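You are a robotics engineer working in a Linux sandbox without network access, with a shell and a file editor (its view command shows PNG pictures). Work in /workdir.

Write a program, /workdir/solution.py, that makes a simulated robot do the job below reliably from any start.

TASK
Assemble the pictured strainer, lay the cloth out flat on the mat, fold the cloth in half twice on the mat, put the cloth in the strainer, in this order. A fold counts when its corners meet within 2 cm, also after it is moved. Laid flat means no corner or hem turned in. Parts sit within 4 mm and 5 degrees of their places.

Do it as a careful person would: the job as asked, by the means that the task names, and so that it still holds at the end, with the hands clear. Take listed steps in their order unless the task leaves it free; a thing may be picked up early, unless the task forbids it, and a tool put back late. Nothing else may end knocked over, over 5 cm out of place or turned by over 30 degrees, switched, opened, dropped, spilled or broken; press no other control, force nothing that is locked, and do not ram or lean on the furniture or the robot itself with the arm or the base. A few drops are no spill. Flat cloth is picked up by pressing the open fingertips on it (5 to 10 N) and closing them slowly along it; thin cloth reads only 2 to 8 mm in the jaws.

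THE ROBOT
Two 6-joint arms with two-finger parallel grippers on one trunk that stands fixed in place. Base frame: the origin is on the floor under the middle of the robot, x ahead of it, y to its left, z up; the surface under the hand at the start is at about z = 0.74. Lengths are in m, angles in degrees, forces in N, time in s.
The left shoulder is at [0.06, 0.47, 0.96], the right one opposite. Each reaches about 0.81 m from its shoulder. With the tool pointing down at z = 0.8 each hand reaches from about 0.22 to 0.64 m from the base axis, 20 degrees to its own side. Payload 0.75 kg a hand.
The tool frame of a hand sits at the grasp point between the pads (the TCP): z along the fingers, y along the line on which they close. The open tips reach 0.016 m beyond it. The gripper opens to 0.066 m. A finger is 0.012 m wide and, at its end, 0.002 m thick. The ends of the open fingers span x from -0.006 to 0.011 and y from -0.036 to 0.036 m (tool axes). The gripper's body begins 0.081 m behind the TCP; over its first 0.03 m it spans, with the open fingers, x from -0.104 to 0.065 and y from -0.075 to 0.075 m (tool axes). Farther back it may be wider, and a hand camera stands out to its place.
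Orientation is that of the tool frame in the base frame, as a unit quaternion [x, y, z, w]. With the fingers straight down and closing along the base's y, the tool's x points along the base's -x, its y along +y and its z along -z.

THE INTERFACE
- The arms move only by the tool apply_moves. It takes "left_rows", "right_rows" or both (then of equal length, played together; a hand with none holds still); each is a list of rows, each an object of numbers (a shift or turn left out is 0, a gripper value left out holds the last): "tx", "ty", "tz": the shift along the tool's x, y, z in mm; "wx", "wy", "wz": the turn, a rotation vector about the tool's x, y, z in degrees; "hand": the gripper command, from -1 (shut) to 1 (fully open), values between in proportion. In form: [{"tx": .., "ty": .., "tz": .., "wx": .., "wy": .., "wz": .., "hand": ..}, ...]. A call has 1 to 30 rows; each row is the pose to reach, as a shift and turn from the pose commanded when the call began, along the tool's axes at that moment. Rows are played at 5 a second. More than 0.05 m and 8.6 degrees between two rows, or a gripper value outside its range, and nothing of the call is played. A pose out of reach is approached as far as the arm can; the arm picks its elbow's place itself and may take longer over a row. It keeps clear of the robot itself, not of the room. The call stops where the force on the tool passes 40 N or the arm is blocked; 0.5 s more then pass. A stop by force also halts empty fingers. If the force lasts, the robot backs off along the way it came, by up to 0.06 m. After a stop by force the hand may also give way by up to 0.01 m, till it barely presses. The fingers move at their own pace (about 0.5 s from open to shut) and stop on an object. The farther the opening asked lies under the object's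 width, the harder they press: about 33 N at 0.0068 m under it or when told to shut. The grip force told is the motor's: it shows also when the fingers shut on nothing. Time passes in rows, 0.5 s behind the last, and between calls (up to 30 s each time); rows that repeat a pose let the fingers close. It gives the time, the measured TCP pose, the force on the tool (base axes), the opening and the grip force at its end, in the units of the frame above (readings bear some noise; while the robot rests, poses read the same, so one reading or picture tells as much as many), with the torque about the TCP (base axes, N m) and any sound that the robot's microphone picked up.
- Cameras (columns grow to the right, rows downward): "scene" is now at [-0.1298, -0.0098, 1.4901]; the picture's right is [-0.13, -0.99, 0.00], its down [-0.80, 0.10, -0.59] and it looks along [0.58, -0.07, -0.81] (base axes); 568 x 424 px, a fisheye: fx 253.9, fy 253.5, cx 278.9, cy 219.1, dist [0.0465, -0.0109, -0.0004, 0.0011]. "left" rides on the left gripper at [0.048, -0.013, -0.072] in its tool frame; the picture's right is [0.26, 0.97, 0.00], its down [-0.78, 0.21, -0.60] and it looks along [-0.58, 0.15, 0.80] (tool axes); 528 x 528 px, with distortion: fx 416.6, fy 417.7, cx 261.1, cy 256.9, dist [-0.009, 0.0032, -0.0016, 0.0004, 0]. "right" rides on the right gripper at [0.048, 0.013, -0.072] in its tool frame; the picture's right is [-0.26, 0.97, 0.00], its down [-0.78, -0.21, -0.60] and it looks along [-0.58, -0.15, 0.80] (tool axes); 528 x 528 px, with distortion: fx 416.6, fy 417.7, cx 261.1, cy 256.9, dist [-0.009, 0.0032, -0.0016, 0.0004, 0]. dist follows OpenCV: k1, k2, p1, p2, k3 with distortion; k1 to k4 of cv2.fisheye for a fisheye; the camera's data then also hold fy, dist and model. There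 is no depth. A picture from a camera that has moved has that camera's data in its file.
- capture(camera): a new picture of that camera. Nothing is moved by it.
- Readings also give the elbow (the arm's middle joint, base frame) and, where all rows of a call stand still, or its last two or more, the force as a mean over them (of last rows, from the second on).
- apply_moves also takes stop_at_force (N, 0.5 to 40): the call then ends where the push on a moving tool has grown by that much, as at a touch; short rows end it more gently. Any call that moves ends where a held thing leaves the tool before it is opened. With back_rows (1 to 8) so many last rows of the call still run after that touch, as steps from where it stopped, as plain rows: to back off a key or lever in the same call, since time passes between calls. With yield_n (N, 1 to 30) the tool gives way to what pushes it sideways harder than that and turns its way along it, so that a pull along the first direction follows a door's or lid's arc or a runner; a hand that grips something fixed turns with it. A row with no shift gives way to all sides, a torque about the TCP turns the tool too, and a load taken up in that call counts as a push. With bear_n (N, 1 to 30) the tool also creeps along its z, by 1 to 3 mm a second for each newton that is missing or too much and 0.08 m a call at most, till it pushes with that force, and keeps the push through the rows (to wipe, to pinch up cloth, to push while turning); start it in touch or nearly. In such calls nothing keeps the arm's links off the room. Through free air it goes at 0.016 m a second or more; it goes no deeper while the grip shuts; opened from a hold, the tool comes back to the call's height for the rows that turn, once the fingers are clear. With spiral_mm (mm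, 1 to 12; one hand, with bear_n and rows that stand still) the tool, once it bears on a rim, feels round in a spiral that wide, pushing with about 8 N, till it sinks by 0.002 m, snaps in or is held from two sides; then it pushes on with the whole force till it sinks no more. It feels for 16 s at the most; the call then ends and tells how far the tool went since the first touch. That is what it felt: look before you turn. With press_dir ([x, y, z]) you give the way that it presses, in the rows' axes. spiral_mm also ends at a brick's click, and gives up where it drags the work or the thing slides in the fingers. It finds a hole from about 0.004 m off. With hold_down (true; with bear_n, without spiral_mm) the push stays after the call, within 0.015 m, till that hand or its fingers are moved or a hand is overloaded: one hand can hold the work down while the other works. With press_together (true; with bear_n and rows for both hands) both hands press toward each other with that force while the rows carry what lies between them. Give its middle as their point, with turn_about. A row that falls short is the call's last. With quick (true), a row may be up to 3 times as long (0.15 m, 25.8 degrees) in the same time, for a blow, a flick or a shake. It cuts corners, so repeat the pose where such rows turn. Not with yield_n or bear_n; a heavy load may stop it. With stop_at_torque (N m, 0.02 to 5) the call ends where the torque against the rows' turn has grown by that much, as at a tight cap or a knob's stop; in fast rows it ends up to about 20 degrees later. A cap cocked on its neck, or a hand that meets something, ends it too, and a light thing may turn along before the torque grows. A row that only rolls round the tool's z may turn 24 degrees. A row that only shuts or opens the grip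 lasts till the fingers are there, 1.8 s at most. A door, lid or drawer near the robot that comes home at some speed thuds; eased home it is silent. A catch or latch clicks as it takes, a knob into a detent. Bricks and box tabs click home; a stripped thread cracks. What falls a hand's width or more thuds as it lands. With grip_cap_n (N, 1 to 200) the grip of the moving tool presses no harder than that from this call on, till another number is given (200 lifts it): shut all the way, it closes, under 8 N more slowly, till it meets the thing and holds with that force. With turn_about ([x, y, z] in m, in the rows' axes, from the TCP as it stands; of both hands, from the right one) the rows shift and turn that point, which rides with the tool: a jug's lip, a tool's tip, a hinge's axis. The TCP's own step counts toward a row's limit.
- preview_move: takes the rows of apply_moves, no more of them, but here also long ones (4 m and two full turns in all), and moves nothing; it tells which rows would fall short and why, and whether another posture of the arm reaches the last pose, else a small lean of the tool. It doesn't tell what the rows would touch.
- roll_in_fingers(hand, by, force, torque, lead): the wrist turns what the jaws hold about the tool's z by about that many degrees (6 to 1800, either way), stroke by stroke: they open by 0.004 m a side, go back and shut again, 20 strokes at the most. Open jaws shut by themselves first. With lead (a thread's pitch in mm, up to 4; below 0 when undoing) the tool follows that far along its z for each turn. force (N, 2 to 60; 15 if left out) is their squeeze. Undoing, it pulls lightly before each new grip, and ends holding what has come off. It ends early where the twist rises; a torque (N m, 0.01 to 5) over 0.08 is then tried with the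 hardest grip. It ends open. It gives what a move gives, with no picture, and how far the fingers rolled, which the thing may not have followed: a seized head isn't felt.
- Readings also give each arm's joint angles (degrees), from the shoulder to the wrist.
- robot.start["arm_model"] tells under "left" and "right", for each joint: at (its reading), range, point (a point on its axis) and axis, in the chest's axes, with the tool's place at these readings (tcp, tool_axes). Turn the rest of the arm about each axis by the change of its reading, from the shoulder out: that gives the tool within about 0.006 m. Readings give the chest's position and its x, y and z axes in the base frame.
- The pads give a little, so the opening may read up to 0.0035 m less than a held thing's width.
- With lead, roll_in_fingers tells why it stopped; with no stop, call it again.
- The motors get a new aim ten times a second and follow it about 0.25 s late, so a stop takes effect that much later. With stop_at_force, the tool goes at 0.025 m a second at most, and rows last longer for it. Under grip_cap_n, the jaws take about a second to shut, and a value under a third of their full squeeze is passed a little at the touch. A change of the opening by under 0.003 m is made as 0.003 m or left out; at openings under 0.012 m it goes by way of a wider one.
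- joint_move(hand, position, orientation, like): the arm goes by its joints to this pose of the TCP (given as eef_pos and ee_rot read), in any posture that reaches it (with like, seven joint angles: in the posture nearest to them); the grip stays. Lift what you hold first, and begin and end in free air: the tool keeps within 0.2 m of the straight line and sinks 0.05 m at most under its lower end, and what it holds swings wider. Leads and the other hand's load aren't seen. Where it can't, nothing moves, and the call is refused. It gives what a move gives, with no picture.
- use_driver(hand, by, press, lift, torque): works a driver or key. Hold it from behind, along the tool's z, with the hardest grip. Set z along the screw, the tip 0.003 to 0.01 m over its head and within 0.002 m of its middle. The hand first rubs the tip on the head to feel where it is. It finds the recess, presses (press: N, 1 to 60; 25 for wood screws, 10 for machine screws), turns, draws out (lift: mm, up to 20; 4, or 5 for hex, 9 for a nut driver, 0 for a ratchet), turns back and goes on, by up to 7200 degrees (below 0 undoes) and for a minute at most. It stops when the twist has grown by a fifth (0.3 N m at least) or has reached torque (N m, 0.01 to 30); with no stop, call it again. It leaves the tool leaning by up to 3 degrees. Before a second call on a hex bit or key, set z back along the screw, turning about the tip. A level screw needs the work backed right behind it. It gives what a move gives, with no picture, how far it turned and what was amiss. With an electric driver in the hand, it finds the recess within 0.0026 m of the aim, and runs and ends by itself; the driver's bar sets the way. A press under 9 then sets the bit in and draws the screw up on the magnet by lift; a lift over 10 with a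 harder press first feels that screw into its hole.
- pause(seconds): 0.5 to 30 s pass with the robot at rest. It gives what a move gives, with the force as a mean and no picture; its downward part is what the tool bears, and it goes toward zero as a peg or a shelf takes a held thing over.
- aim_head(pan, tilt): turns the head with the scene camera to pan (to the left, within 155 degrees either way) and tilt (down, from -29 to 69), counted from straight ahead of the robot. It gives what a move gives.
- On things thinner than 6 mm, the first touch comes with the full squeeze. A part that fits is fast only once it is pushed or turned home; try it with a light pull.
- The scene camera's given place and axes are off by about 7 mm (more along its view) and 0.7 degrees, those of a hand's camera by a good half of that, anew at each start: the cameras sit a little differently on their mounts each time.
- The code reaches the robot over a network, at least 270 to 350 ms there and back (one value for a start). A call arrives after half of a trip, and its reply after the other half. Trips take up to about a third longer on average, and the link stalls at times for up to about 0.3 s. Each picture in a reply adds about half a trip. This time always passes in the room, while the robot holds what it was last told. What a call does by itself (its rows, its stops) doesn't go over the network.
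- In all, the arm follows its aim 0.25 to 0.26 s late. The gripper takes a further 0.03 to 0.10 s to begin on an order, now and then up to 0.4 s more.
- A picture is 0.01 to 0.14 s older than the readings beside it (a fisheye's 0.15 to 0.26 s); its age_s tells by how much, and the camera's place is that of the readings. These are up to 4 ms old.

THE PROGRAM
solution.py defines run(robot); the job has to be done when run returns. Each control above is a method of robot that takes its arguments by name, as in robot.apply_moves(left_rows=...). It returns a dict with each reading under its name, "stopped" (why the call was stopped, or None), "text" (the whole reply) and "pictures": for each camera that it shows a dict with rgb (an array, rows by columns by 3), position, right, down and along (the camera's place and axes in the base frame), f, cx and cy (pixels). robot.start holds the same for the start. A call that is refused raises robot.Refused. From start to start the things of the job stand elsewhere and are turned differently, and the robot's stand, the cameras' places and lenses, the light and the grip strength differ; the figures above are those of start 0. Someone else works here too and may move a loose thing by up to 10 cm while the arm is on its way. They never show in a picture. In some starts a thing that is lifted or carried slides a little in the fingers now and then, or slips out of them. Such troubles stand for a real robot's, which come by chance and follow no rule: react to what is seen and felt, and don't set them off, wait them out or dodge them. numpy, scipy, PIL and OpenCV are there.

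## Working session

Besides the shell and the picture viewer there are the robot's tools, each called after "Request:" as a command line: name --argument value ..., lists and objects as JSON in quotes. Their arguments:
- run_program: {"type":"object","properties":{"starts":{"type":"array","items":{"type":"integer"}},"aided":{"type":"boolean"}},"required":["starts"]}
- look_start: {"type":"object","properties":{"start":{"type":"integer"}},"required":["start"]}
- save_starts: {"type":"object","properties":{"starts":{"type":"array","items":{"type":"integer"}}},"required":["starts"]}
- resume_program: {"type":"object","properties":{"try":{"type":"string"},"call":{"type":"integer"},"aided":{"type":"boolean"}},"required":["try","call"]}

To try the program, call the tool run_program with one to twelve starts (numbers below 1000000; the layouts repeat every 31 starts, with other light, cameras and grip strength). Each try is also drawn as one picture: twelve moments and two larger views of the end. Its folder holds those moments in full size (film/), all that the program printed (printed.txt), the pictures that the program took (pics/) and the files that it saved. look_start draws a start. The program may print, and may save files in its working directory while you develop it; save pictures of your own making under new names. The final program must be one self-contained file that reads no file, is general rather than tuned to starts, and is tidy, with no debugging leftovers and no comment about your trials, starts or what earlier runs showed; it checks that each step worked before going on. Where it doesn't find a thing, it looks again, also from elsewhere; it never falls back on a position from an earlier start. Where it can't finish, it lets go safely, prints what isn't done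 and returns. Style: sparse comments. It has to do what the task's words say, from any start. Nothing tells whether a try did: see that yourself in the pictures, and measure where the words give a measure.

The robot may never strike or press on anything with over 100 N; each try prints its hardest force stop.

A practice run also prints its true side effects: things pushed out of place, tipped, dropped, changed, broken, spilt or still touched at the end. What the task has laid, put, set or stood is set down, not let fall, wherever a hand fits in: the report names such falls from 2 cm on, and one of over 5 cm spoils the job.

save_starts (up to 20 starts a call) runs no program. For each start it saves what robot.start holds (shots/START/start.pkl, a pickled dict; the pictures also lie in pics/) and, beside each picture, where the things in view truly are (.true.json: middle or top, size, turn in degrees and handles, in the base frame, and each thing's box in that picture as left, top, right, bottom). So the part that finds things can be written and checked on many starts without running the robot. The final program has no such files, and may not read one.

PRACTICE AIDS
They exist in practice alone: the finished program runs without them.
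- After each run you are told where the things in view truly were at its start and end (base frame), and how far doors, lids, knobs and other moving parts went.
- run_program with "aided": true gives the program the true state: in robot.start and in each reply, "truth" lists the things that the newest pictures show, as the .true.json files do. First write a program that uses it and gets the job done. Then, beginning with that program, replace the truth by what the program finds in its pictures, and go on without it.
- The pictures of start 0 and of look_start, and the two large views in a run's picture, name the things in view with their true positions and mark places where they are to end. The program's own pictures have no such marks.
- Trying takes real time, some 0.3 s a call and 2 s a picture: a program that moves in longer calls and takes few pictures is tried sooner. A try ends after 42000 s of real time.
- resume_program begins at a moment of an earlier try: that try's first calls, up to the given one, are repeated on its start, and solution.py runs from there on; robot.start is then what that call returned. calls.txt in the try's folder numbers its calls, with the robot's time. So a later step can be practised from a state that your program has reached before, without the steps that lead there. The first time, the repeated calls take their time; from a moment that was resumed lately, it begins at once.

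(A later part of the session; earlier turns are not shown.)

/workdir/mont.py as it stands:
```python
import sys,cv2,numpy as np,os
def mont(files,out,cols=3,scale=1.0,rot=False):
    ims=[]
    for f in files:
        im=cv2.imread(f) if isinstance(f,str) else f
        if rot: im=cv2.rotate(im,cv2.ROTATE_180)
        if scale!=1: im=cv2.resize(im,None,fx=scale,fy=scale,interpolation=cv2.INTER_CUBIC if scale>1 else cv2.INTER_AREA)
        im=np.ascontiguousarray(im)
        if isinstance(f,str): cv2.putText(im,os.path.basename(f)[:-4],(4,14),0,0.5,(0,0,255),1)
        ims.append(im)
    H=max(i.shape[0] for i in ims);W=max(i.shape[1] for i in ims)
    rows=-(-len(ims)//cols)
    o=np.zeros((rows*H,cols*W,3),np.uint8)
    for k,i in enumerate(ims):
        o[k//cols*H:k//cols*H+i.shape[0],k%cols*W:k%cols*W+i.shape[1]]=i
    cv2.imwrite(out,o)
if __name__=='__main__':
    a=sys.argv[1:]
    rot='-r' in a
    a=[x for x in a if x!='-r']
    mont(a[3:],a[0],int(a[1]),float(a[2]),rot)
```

```bash
cd /workdir && cat pv.py sv.py cv1.py | cut -c1-260; cat src/60_cloth_vision.py
```

```text
"""pv.py cols scale [-r] RUN:i,j,k-l ... -> v/a.png (pictures by their index in dbg.txt)"""
import sys,glob,os,cv2,numpy as np
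from mont import mont
def pics(run):
    import pickle
    n=sum(len(c[2]['pictures']) for c in pickle.load(open(f'/workdir/runs/{run}/log.pkl','rb'))[1] if not isinstance(c[2],str))
    return [f for f in sorted(glob.glob(f'/workdir/runs/{run}/pics/*.png'),key=lambda f:int(os.path.basename(f).split('_')[0])) if not os.path.basename(f).startswith('000_')][-n:]
if __name__=='__main__':
    a=sys.argv[1:]; rot='-r' in a; a=[x for x in a if x!='-r']; ims=[]
    for spec in a[2:]:
        run,idx=spec.split(':'); P=pics(run)
        for part in idx.split(','):
            lo,_,hi=part.partition('~')
            for i in range(int(lo),int(hi or lo)+1):
                if i>len(P): continue
                f=P[i-1 if i>0 else i]; im=cv2.imread(f)
                if rot and 'scene' not in f: im=cv2.rotate(im,cv2.ROTATE_180)
                if 'scene' in f: im=cv2.resize(im[70:290,150:414],None,fx=2,fy=2,interpolation=cv2.INTER_CUBIC)
                im=np.ascontiguousarray(im); cv2.putText(im,f'{run[4:].replace("start","s")} p{i}',(4,24),0,0.9,(0,0,255),2); ims.append(im)
    mont(ims,'/workdir/v/a.png',int(a[0]),float(a[1]))
"""Offline access to the Sights of a run: sights(run) -> list of (pic index, views, centre, true corners)"""
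import replay,pickle,numpy as np,cv2,sys,os
from pv import pics
m=replay.module()
def load(run):
    start,calls,notes=pickle.load(open(f'/workdir/runs/{run}/log.pkl','rb'))
    P=pics(run); metas=[(c,p) for call in calls if not isinstance(call[2],str) for c,p in call[2]['pictures'].items()]
    N={k['index']:k for t,n,k in notes if t=='view'}
    def raw(i):
        p=dict(metas[i-1][1]); p['rgb']=cv2.imread(P[i-1])[...,::-1].copy(); return p
    cache=f'/workdir/runs/{run}/cal.pkl'
    for t,n,k in notes:
        if t=='cal': pickle.dump((k['mat'],k['cams'],k['true_mat']),open(cache,'wb'))
    if not os.path.exists(cache):
        dbg=m.dbg; m.dbg=lambda *a:None; m.DBG['pics']=0
        rec=m.Recorder(replay.Fake('/workdir/runs/'+run)); rig=m.Rig(rec); mat=m.calibrate(rig); m.dbg=dbg
        pickle.dump((mat,{a.name:(a.balance,a.fingers) for a in rig.arms}|{'scene':(rig.scene_balance,None)},np.array(m.truth('mat')[0]['top']) if m.truth('mat') else None),open(cache,'wb'))
    mat,cams,true_mat=pickle.load(open(cache,'rb'))
    def get(i):
        v=m.View(raw(i),*cams[metas[i-1][0]]); v.T=N[i]['T']; v.index=i; v.name=metas[i-1][0]; return v
    out=[]
    for t,n,k in notes:
        if t=='sight':
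            c=m.apply(mat,np.array(k['cloth'][0]['own_corners'])-true_mat) if k['cloth'] else None
            out.append((k['views'][-1] if k['views'] else 0,k['views'],k['centre'],c))
    return mat,get,out
def mosaic(views,plan):
    best=np.zeros(plan.shape); im=np.zeros(plan.shape+(3,),np.float32)
    for v in views:
        rgb,dark,seen=plan.map(v,v.rgb,v.dark); q=seen*(dark<0.5)*(v.eye[2]-plan.z)/m.norm(plan.points-v.eye)**2
        if not best.any(): q=q*10
        im[q>best]=rgb[q>best]; best=np.maximum(best,q)
    return np.ascontiguousarray(np.uint8(np.clip(im,0,255))[...,::-1])
def draw(views,centre,c,label,half=0.22,extra=None):
    plan=m.Plan(m.at(centre,m.MAT_TOP),half,half,0.001); im=mosaic(views,plan)
    pt=lambda p:tuple(int(x) for x in np.round(plan.cell(p))[::-1])
    if extra: extra(im,pt)
    im=np.ascontiguousarray(im[::-1,::-1]); pt2=lambda p:tuple(plan.shape[0]-1-x for x in pt(p))
    if c is not None:
        for k,p in enumerate(c): cv2.circle(im,pt2(p),3,(255,0,0),-1); cv2.putText(im,str(k),tuple(np.add(pt2(p),4)),0,0.5,(255,0,0),2)
    cv2.putText(im,label,(4,20),0,0.7,(0,0,255),2); return im
if __name__=='__main__':
    from mont import mont
    ims=[]
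    for spec in sys.argv[3:]:
        run,idx=spec.split(':'); mat,get,S=load(run)
        for k in (range(len(S)) if idx=='*' else map(int,idx.split(','))):
            if k<len(S):
                i,vs,centre,c=S[k]; ims.append(draw([get(j) for j in vs],centre if c is None else (c.max(0)+c.min(0))/2,c,f'{run[4:].replace("start","s")} #{k} p{i}'))
    mont(ims,'/workdir/v/a.png',int(sys.argv[1]),float(sys.argv[2]))
"""cv1.py cols scale RUN:k,k|* ... : draws corners and hems found in logged sights"""
import sv,sys,cv2,numpy as np
from mont import mont
m=sv.m; ims=[]
for spec in sys.argv[3:]:
    run,idx=spec.split(':'); mat,get,S=sv.load(run)
    for k in (range(len(S)) if idx=='*' else map(int,idx.split(','))):
        if k>=len(S): continue
        i,vs,centre,c=S[k]; views=[get(j) for j in vs]
        if not views: continue
        s=m.Sight(views,m.at(centre,centre[2]-0.001))
        cs=s.corners if s.found else []; hs=s.hems() if s.found else []
        def extra(im,pt):
            for p in s.outline: im[tuple(np.clip(pt(p)[::-1],0,im.shape[0]-1))]=(0,255,255)
            for n,x in enumerate(cs): cv2.circle(im,pt(x.place),9 if n==0 else 5,(0,0,255) if n==0 else (0,200,0),2)
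            for h in hs[:1]: cv2.line(im,pt(h[1].place),pt(h[2].place),(255,0,255),2)
        err=lambda p:int(1000*m.norm(c[:,:2]-p[:2]).min()) if c is not None else -1
        r=s.rectangle() if s.found else None
        print(run,k,'area %.2f'%s.area,'whole',int(s.whole),'corners',[(round(x.doubt,1),int(x.angle),err(x.place)) for x in cs[:4]],'hems',[(round(h[0],1),err(h[1].place),err(h[2].place)) for h in hs[:2]], 'rect' if s.area>0.8 else '', (np.round(r[1]*1000).as
        ims.append(sv.draw(views,s.middle,c,f'{run[4:].replace("start","s")} #{k}',extra=extra))
mont(ims,'/workdir/v/a.png',int(sys.argv[1]),float(sys.argv[2]))


# ---------------------------------------------------------------- seeing the cloth

SIDE = 0.27
Corner = collections.namedtuple('Corner', 'place inward angle doubt index')


def stripes(view):
    return ramp(view.red, 0.2, 0.5) * ramp(view.blue, -0.36, -0.26) * ~view.dark


def linen(view):
    """How much each pixel looks like the cloth. Paper is told from it by being a little bluer."""
    pale = ramp(view.blue, -0.34, -0.25) * ramp(view.red, -0.07, -0.01) * ramp(view.blue, 0.03, -0.02) * ~view.dark
    plain = (pale > 0.9) & (view.red < 0.1)
    striped = plain & (blur(stripes(view), 3) > 0.02)
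    if striped.sum() < 30:
        return pale
    paper = plain & (blur((view.blue - np.median(view.blue[striped]) - 0.036) * plain, 2.5) > 0)
    paper = cv2.morphologyEx(np.uint8(paper), cv2.MORPH_OPEN, disc(2))
    count, labels, stats, _ = cv2.connectedComponentsWithStats(paper)
    sheets = np.isin(labels, np.flatnonzero(stats[:, cv2.CC_STAT_AREA] > 500)) & (paper > 0)
    return pale * (1 - cv2.dilate(np.uint8(sheets), disc(3)))


def cloth_places(view):
    """Where the scene camera shows bright, faintly striped patches on the table, the likeliest first."""
    plan = Plan([0.51, 0, TABLE + 0.015], 0.28, 0.67, 0.003)
    pale, red, light, seen = plan.map(view, linen(view), view.red, view.light)
    patch = cv2.morphologyEx(np.uint8((pale > 0.5) & (light > np.median(light[seen]) + 0.1)), cv2.MORPH_OPEN, disc(3))
    count, labels, _, middles = cv2.connectedComponentsWithStats(patch)
    lines = ramp(red - cv2.morphologyEx(red, cv2.MORPH_OPEN, disc(3)), 0.03, 0.1) * cv2.erode(patch, disc(2))
    weights = np.bincount(labels.ravel(), lines.ravel(), count)
    return [plan.place(middles[i, ::-1]) for i in np.argsort(-weights)[:2] if weights[i] > 3]


def line_through(points):
    """A point on the line that fits the points, and its direction."""
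    line = cv2.fitLine(np.float32(points[:, :2] * 1000), cv2.DIST_HUBER, 2, 0.01, 0.001).ravel().astype(float)
    return at(line[2:] / 1000, points[0, 2]), at(line[:2], 0)


def crossing(a, b):
    return a[0] + a[1] * np.linalg.lstsq(np.c_[a[1], -b[1]], b[0] - a[0], rcond=None)[0][0]


class Sight:
    """The cloth's footprint as the views show it."""

    def __init__(self, views, centre, half=0.3, step=0.001):
        self.views = views
        for view in views:
            hands = cv2.morphologyEx(np.uint8(view.dark), cv2.MORPH_OPEN, disc(6))
            view.hidden = view.hidden | (cv2.dilate(hands, disc(8)) > 0)
        self.plan = plan = Plan(centre + UP * 0.001, half, half, step)
        mask = (blur(hull(plan, views, linen), 1) > 0.5).astype(np.uint8)
        mask = cv2.morphologyEx(cv2.morphologyEx(mask, cv2.MORPH_OPEN, disc(0.002 / step)), cv2.MORPH_CLOSE, disc(0.003 / step))
        self.maps = [plan.map(view, stripes(view), view.light) for view in views]
        red, seen = np.max([(red * seen, seen) for red, _, seen in self.maps], 0)
        count, labels = cv2.connectedComponents(mask)
        weights = np.bincount(labels.ravel(), red.ravel() * mask.ravel(), count)
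        mask = np.uint8((labels == np.argmax(weights)) & (mask > 0))
        contours = cv2.findContours(mask, cv2.RETR_EXTERNAL, cv2.CHAIN_APPROX_NONE)[0]
        self.mask = cv2.drawContours(mask, contours, -1, 1, -1) > 0
        self.outline = plan.place(contours[0][:, 0, ::-1]) if contours else np.zeros((0, 3))
        self.points = plan.points[self.mask]
        self.area = self.mask.sum() * (step / SIDE) ** 2
        self.found = self.area > 0.06 and weights.max() * step ** 2 > 5e-5
        self.middle = (self.points.min(0) + self.points.max(0)) / 2 if self.found else centre
        self.whole = self.found and plan.read(cv2.erode(np.uint8(seen), disc(3), borderValue=0), self.outline).mean() > 0.995
        dbg_sight(self)  # DBG

    def inward(self, p, radius=0.03):
        near = self.points[norm(self.points[:, :2] - p[:2]) < radius]
        return unit(at(near.mean(0) - p, 0))

    def gap(self, p):
        return norm(self.outline[:, :2] - p[:2]).min()

    def walk(self, start, steps):
        return self.outline[(start + np.asarray(steps)) % len(self.outline)]

    def shading(self, p):
        """How unevenly the cloth round p is lit: little where it lies flat."""
        near = (norm(self.plan.points[..., :2] - p[:2]) < 0.022) & (cv2.erode(np.uint8(self.mask), disc(1)) > 0)
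        samples = [light[near & seen & (red < 0.05)] for red, light, seen in self.maps]
        return np.mean([sample.std() for sample in samples if len(sample) > 40] or [0.1])

    def corners(self):
        """The convex corners of the outline, those most like a corner of flat cloth first."""
        out, reach = self.outline, 22
        back, ahead = unit(np.roll(out, reach, 0) - out), unit(np.roll(out, -reach, 0) - out)
        sharpness = np.where(self.plan.read(self.mask, out + unit(back + ahead) * 0.006) > 0.5, (back * ahead).sum(1), -1)
        found = []
        for i in np.flatnonzero((sharpness >= maximum_filter1d(sharpness, 2 * reach, mode='wrap')) & (sharpness > -0.7)):
            legs = [self.walk(i, way * np.arange(6, 34)) for way in (1, -1)]
            lines = [line_through(leg) for leg in legs]
            ways = [way * np.sign(way @ (leg[-1] - leg[0])) for (_, way), leg in zip(lines, legs)]
            rough = sum(np.abs(np.cross(leg - p, way)[:, 2]).mean() for (p, way), leg in zip(lines, legs))
            angle, place = np.degrees(np.arccos(np.clip(ways[0] @ ways[1], -1, 1))), crossing(*lines)
            blunt = min(self.gap(place), 0.015)
            doubt = abs(angle - 90) / 20 + blunt / 0.004 + rough / 0.002 + min(self.shading(out[i]), 0.1) / 0.025
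            found.append(Corner(place if blunt < 0.005 else out[i], unit(ways[0] + ways[1]), angle, doubt, i))
        return sorted(found, key=lambda corner: corner.doubt)

    def hems(self):
        """Pairs of corners joined by a straight edge as long as the cloth's side, the likeliest first."""
        found = []
        for a, b in itertools.permutations(self.corners, 2):
            edge = self.walk(a.index, np.arange((b.index - a.index) % len(self.outline) + 1))
            length, along = norm(b.place - a.place), unit(b.place - a.place)
            bow = np.abs(np.cross(edge - a.place, along)[:, 2]).max()
            if abs(length - SIDE) < 0.03 and bow < 0.025:
                found.append((abs(length - SIDE) / 0.006 + bow / 0.005 + (a.doubt + b.doubt) / 2, a, b))
        return sorted(found, key=lambda hem: hem[0])

    def quad(self):
        """The crossings of four straight lines along the outline: near left, near right, far right and far left."""
        box = np.array([at(p, self.plan.z) for p in cv2.boxPoints(cv2.minAreaRect(np.float32(self.outline[:, :2])))])
        for band in (0.03, 0.012, 0.008):
            lines = []
            for a, b in zip(box, np.roll(box, -1, 0)):
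                along, across = ((self.outline - a) @ np.c_[unit(b - a), np.cross(unit(b - a), UP)]).T
                near = self.outline[(np.abs(across) < band) & (np.abs(along - norm(b - a) / 2) < 0.42 * norm(b - a))]
                lines.append(line_through(np.r_[near, [a, b]]))
            box = np.array([crossing(lines[i - 1], lines[i]) for i in range(4)])
        return np.array(sorted(box, key=lambda p: (heading(p - box.mean(0)) - 90) % 360))

    def rectangle(self):
        """The quad's corners as the outline has them, its side lengths, and how far the outline strays from it."""
        quad = self.quad()
        ends = list(zip(quad, np.roll(quad, -1, 0)))
        marks = np.concatenate([np.linspace(a, b, 60) for a, b in ends])
        distances = norm(marks[:, None, :2] - self.outline[None, :, :2])
        stray = max(distances.min(0).max(), distances.min(1).max())
        places = [corner.place for corner in self.corners]
        corners = np.array([min(places + [p], key=lambda q: norm(q - p) or 0.012) for p in quad])
        return corners, np.array([norm(b - a) for a, b in ends]), stray
```

```bash
cd /workdir && python3 cv1.py 5 0.72 '018_start10:*' 2>&1 | cut -c1-150 | tail -3
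```

```text
018_start10 23 area 0.75 whole 1 corners [(np.float64(3.1), 96, 41), (np.float64(3.4), 81, 2), (np.float64(7.6), 55, 32), (np.float64(7.7), 79, 80)] h
018_start10 24 area 0.74 whole 1 corners [(np.float64(3.5), 101, 2), (np.float64(6.1), 117, 39), (np.float64(7.4), 57, 32), (np.float64(7.5), 81, 80)]
018_start10 25 area 0.21 whole 1 corners [(np.float64(2.9), 104, 59), (np.float64(3.1), 105, 9), (np.float64(5.5), 104, 68), (np.float64(6.3), 108, 36
```

View /workdir/v/a.png

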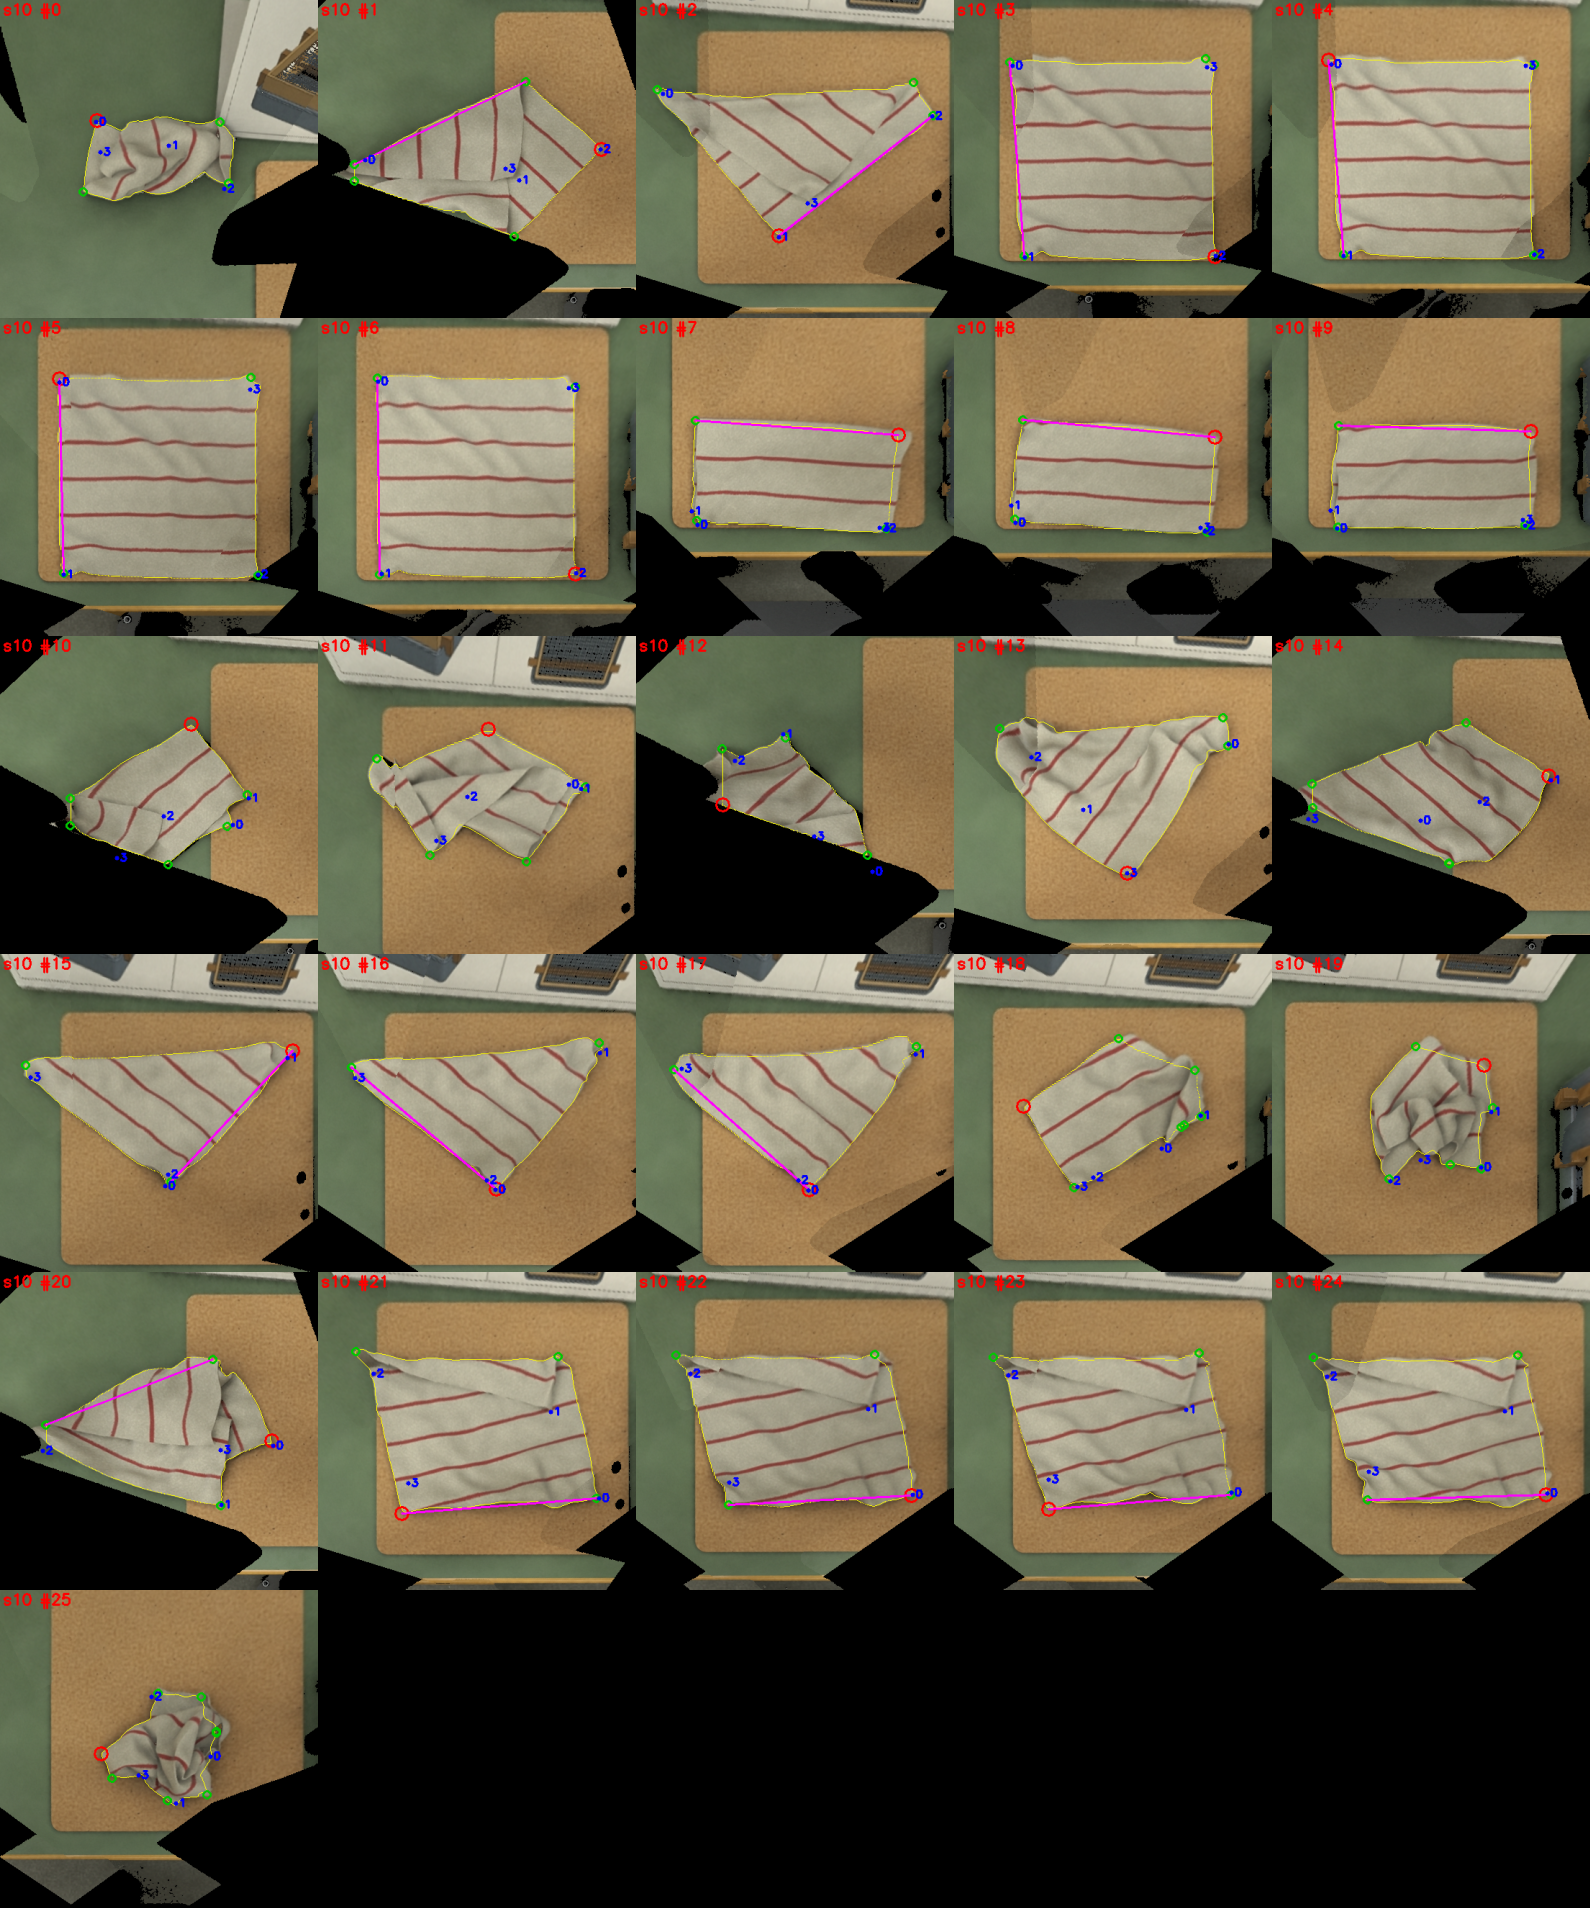

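```bash
cd /workdir && python3 cv1.py 5 0.72 '018_start8:5,6,7,8,9,10,11,22,23,24,25,26,27,34,35,36,37,38,39,40' 2>&1 | cut -c1-150 | tail -1; grep -n -E "FLAT|FOLD|flat\?|deeper|lifted|carried open|fold plan|\[\(array" runs/018_start8/dbg.txt | cut -c1-260
```

```text
018_start8 40 area 0.90 whole 1 corners [(np.float64(2.6), 84, 5), (np.float64(2.7), 98, 1), (np.float64(4.1), 92, 9), (np.float64(4.3), 93, 30)] hems
149:[366 693s p69] flat? 1.0174 [266.  272.8 274.7] [271.7] 0.0088 [7, 1, 7, 4] [-0.0025 -0.0007  0.001 ] -3.2714
150:[366 693s p69] FLAT open 0.96 top 0.761 [[560, 138, 2], [289, 142, 1], [278, -115, 16], [540, -133, 9]] sides [271 258 264 272]
151:[366 693s p69] deeper 0
152:[366 693s p69] deeper 0
153:[366 693s p69] fold plan 1.1187
156:[374 709s p69] FOLD MISSED [0.0, 2.4]
160:[380 718s p71] flat? 1.0259 [271.  274.6 274. ] [271.8] 0.0099 [8, 2, 11, 2] [0.0017 0.0023 0.001 ] -3.0012
161:[380 718s p71] FLAT open 0.96 top 0.761 [[564, 135, 1], [296, 147, 1], [281, -115, 15], [534, -127, 1]] sides [268 263 255 264]
162:[380 718s p71] deeper 0
163:[380 718s p71] deeper 0
164:[380 718s p71] fold plan 1.5194
168:[389 736s p71] FOLD MISSED [0.5, 2.4]
172:[397 746s p73] flat? 1.0319 [271.  271.  277.3] [274.6] 0.0087 [9, 2, 11, 10] [0.0062 0.0025 0.001 ] -3.9675
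173:[397 746s p73] FLAT open 0.97 top 0.76 [[568, 131, 8], [300, 149, 1], [283, -113, 15], [536, -130, 5]] sides [269 263 255 263]
174:[397 746s p73] deeper 0
175:[397 746s p73] deeper 0
176:[397 746s p73] fold plan 3.7299
179:[406 765s p73] lifted open 0.88 gaps [([240, -5, 33], 34), ([213, 4, 20], 21)] most 358 [[545, 130, 34], [305, 134, 1], [304, -134, 1], [518, -129, 21]]
181:[408 771s p73] carried open 0.5 gaps [([27, 11, 15], 16), ([1, 24, 6], 7)] most 283 [[332, 145, 16], [305, 134, 1], [306, -137, 1], [306, -113, 7]]
182:[408 771s p73] [1.6, 1.9] [(array([-0.1,  0.9, -1.2]), 7), (array([-0.9,  0.4, -0.3]), 0)]
184:[416 780s p77] FOLD1 open 0.51 gaps [([15, 14, 7], 8), ([-7, 23, 10], 11)] most 284 [[319, 148, 8], [304, 134, 1], [302, -136, 1], [296, -113, 11]]
268:[602 1170s p103] flat? 1.0033 [272.  269.2 266.9] [271.2] 0.0064 [3, 3, 15, 14] [0.0049 0.0059 0.001 ] 2.4237
269:[602 1170s p103] FLAT open 0.93 top 0.763 [[561, 148, 13], [294, 144, 1], [294, -124, 4], [546, -100, 10]] sides [267 268 252 248]
270:[602 1170s p103] deeper 0
271:[602 1170s p103] deeper 0
272:[602 1170s p103] fold plan 1.621
275:[610 1187s p103] lifted open 0.9 gaps [([242, -11, 30], 31), ([236, 26, 21], 25)] most 359 [[545, 140, 31], [303, 150, 1], [296, -119, 4], [533, -93, 25]]
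277:[612 1192s p103] carried open 0.47 gaps [([8, -24, 9], 10), ([37, 11, -4], 6)] most 266 [[314, 129, 10], [306, 153, 1], [276, -112, 10], [314, -101, 6]]
278:[612 1192s p103] [1.4, 1.9] [(array([ 0.2,  0.4, -0.4]), 0), (array([-0.1, -0.2, -0.3]), 0)]
280:[619 1200s p107] FOLD1 open 0.49 gaps [([-9, -12, 8], 9), ([11, -1, 17], 18)] most 267 [[297, 141, 9], [306, 153, 1], [270, -112, 1], [282, -113, 18]]
282:[619 1200s p107] deeper 0
283:[619 1200s p107] fold plan 7.2687
286:[629 1222s p107] lifted open 0.47 gaps [([39, 265, 0], 1), ([26, 265, -16], 1), ([56, 231, 34], 35), ([42, 231, 18], 35)] most 267 [[328, 122, 35], [311, 156, 1], [272, -109, 1], [286, -109, 17]]
288:[632 1229s p107] carried open 0.23 gaps [([137, 108, 7], 8), ([127, 112, -2], 8), ([25, 25, 27], 28), ([15, 29, 18], 28)] most 174 [[296, -92, 28], [408, -9, 8], [270, -117, 1], [280, -121, 10]]
289:[632 1229s p107] [2.4, 1.9] [(array([-1. ,  0.3,  0.2]), 27), (array([-0.8, -0.3, -1.1]), 52)]
291:[640 1239s p111] FOLD2 open 0.24 gaps [([126, 123, 6], 7), ([114, 124, -6], 7), ([17, 42, 25], 26), ([5, 43, 13], 26)] most 176 [[293, -82, 26], [402, -1, 7], [276, -124, 1], [288, -125, 13]]
```

View /workdir/v/a.png

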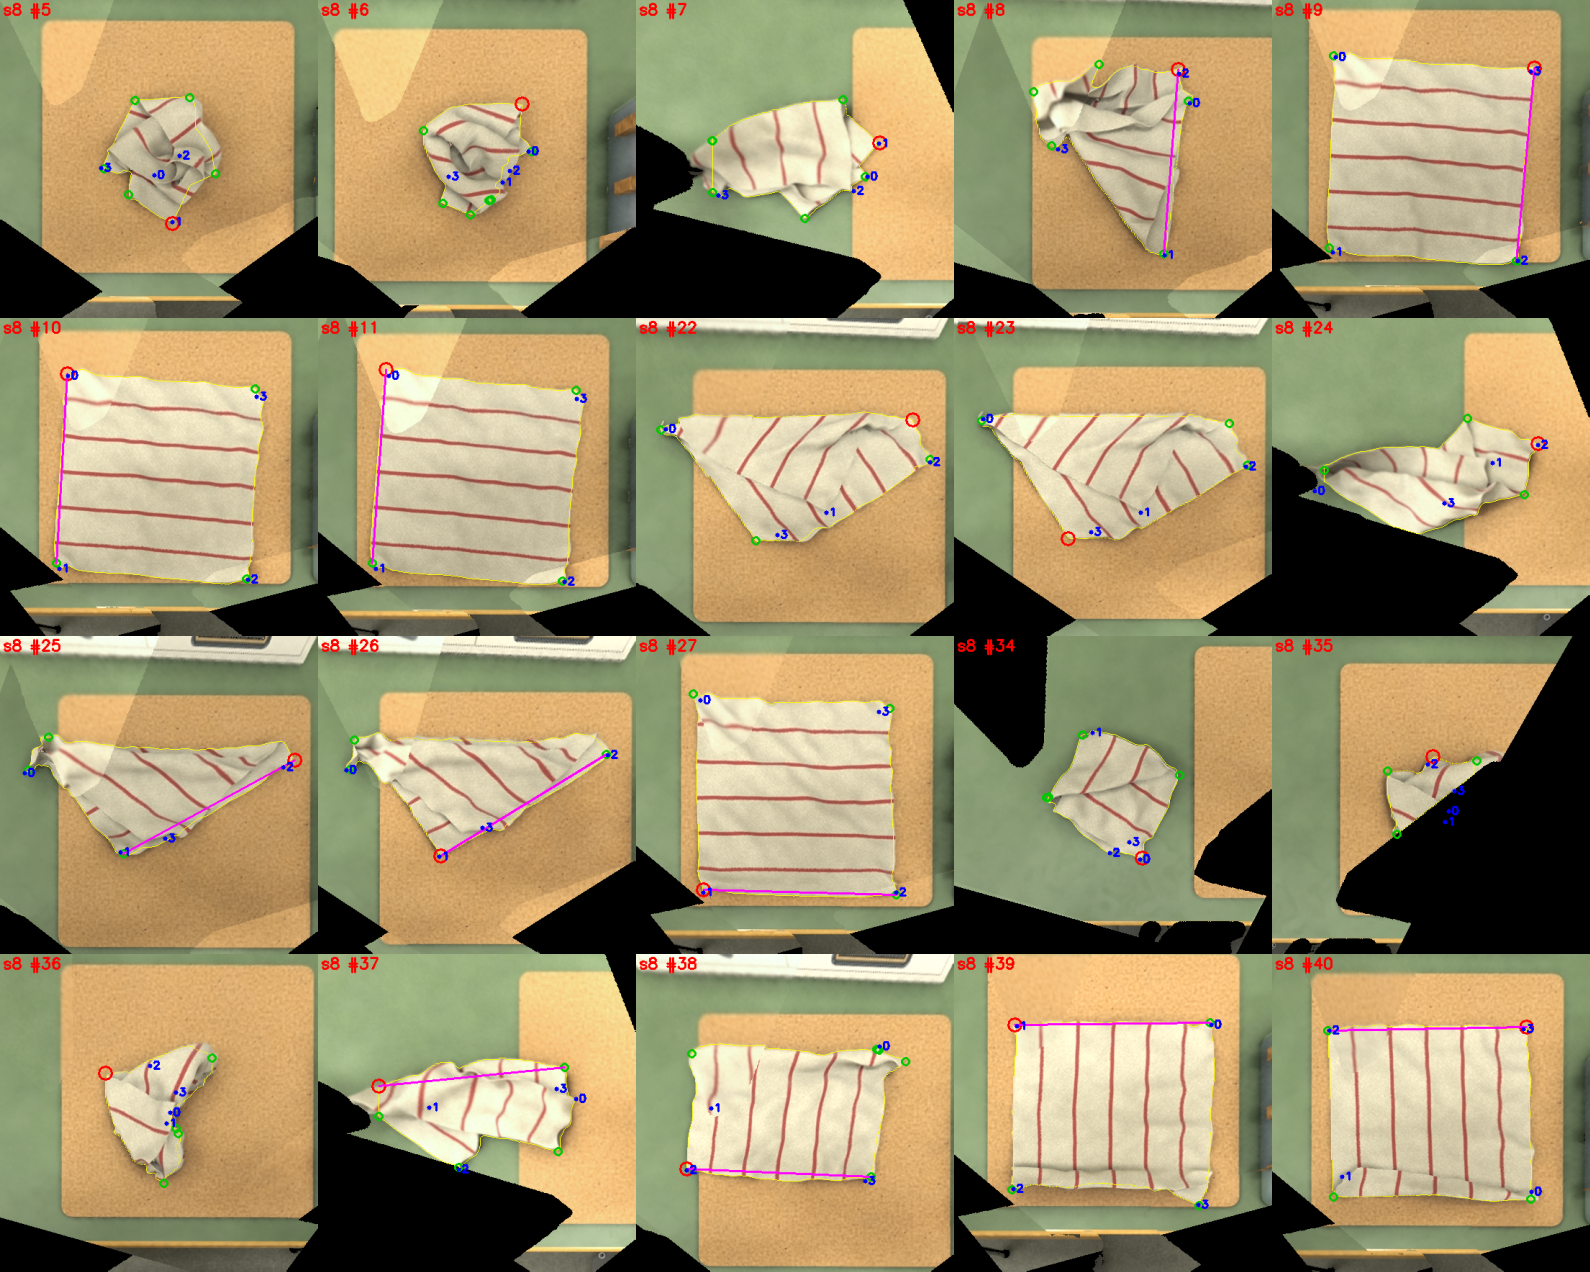

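```bash
cd /workdir && python3 pv.py 4 0.8 018_start8:74,75,104,105,108,109 018_start10:83,84; grep -n -E "VARIANT|FOLD|lifted|carried open|opened|pressed" runs/018_start10/dbg.txt | sed -n 5,24p | cut -c1-330
```

```text
142:[347 620s p74] pressed [('left', array([ 1.3, -0.3,  1.2, -0.2, -0.4,  0. ]), [0.0, -0.7, 8.7], array([-0.6,  0.8,  0. ]), 0), ('right', array([ 1.3, -1.3,  1.7,  0.2, -0.3, -0.3]), [-0.7, -1.8, 11.1], array([-0.6,  0.8,  0. ]), 0)]
145:[353 637s p74] opened open 0.9 top 0.764 [[549, 157, 10], [294, 136, 1], [304, -126, 3], [547, -113, 1]] sides [256 262 243 270]
153:[369 666s p78] pressed [('left', array([ 0.2, -0.7,  1.6, -0. , -0.2, -0. ]), [-2.1, 1.7, 4.6], array([-1. ,  0. , -0.1]), 8), ('right', array([ 1. ,  0.8,  1.2,  0.2, -0.4, -0.2]), [-2.8, -1.5, 5.6], array([-1. ,  0. , -0.1]), 8)]
155:[371 669s p78] FOLD MISSED [0.7, 2.1]
156:[372 670s p78] opened open 0.97 gaps [([267, 5, 0], 4), ([257, 10, -1], 1)] most 383 [[554, 145, 4], [287, 140, 4], [287, -130, 2], [544, -120, 1]]
157:[381 682s p82] VARIANT 10 0 {'hem': 11, 'hem_release': 1, 'one': 5, 'one_release': 2, 'two': 8, 'two_release': 2, 'stow': 0}
164:[387 696s p82] pressed [('left', array([ 2. ,  1.4,  0.5, -0. , -0.3, -0.1]), [-2.3, 1.4, 3.6], array([-0.7,  0.7, -0.2]), 12), ('right', array([ 1.7, -0.3,  0.4, -0.3, -0.3,  0.5]), [-1.7, -0.9, 7.7], array([-0.7, -0.7, -0.1]), 5)]
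166:[389 699s p82] lifted open 0.91 gaps [([240, -14, 26], 30), ([236, 15, 16], 19)] most 357 [[539, 132, 30], [299, 146, 4], [292, -125, 3], [528, -110, 19]]
168:[391 704s p82] carried open 0.47 gaps [([-2, -17, 7], 10), ([29, 9, 5], 6)] most 270 [[300, 131, 10], [302, 148, 3], [276, -121, 1], [305, -112, 6]]
170:[394 707s p84] opened open 0.5 gaps [([-19, -8, 5], 7), ([1, 9, 12], 13)] most 271 [[282, 140, 7], [301, 148, 2], [276, -122, 1], [277, -113, 13]]
171:[398 712s p86] FOLD1 open 0.5 gaps [([-19, -8, 5], 7), ([1, 9, 12], 13)] most 271 [[282, 140, 7], [301, 148, 2], [276, -122, 1], [277, -113, 13]]
173:[398 712s p86] VARIANT 10 1 {'hem': 1, 'hem_release': 1, 'one': 5, 'one_release': 3, 'two': 9, 'two_release': 3, 'stow': 0}
177:[403 727s p86] pressed [('left', array([ 0.1, -1.5,  1.2, -0.1, -0.2, -0.5]), [-1.5, 1.5, 12.6], array([-0.7,  0.8, -0. ]), 3), ('right', array([ 2.3,  0.9,  1.7,  0.1, -0.3,  0.1]), [-0.1, -1.3, 12.0], array([-0.8, -0.7, -0. ]), 3)]
181:[407 734s p86] opened open 0.5 top 0.77 [[287, 148, 7], [310, 154, 1], [274, -115, 1], [279, -109, 13]] sides [ 25 271  14 257]
185:[419 757s p88] pressed [('left', array([ 1. , -0.1,  1.3,  0. , -0.3, -0.2]), [-0.1, -0.2, 8.1], array([-0.6,  0.8, -0. ]), 3), ('right', array([ 0.7,  0.5,  1.6,  0.1, -0.3,  0.2]), [-1.2, 0.2, 12.1], array([-0.8, -0.6, -0. ]), 3)]
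188:[421 761s p88] opened open 0.49 top 0.758 [[276, 136, 6], [301, 145, 2], [280, -125, 1], [288, -122, 13]] sides [ 27 271  15 258]
191:[433 780s p90] pressed [('left', array([ 1.5, -0.8,  4.1, -0.4,  0.2,  0.1]), [-1.1, 2.2, 8.5], array([-0.3,  0.7, -0.7]), 44)]
195:[445 812s p91] pressed [('right', array([ 3.8,  0.9,  7.3,  0.1, -1.8,  0.8]), [0.2, 0.7, 9.6], array([-0.1, -0.8, -0.6]), 36)]
198:[450 831s p91] opened open 0.38 top 0.77 [[520, -84, 12], [514, -102, 10], [504, 56, 1], [448, 96, 14]] sides [ 19 159  70 194]
202:[462 850s p93] pressed [('left', array([-0.6, -0.6,  3.3, -0.5,  0.6,  0.5]), [-2.4, 2.2, 5.8], array([-0.6,  0.4, -0.6]), 40)]
```

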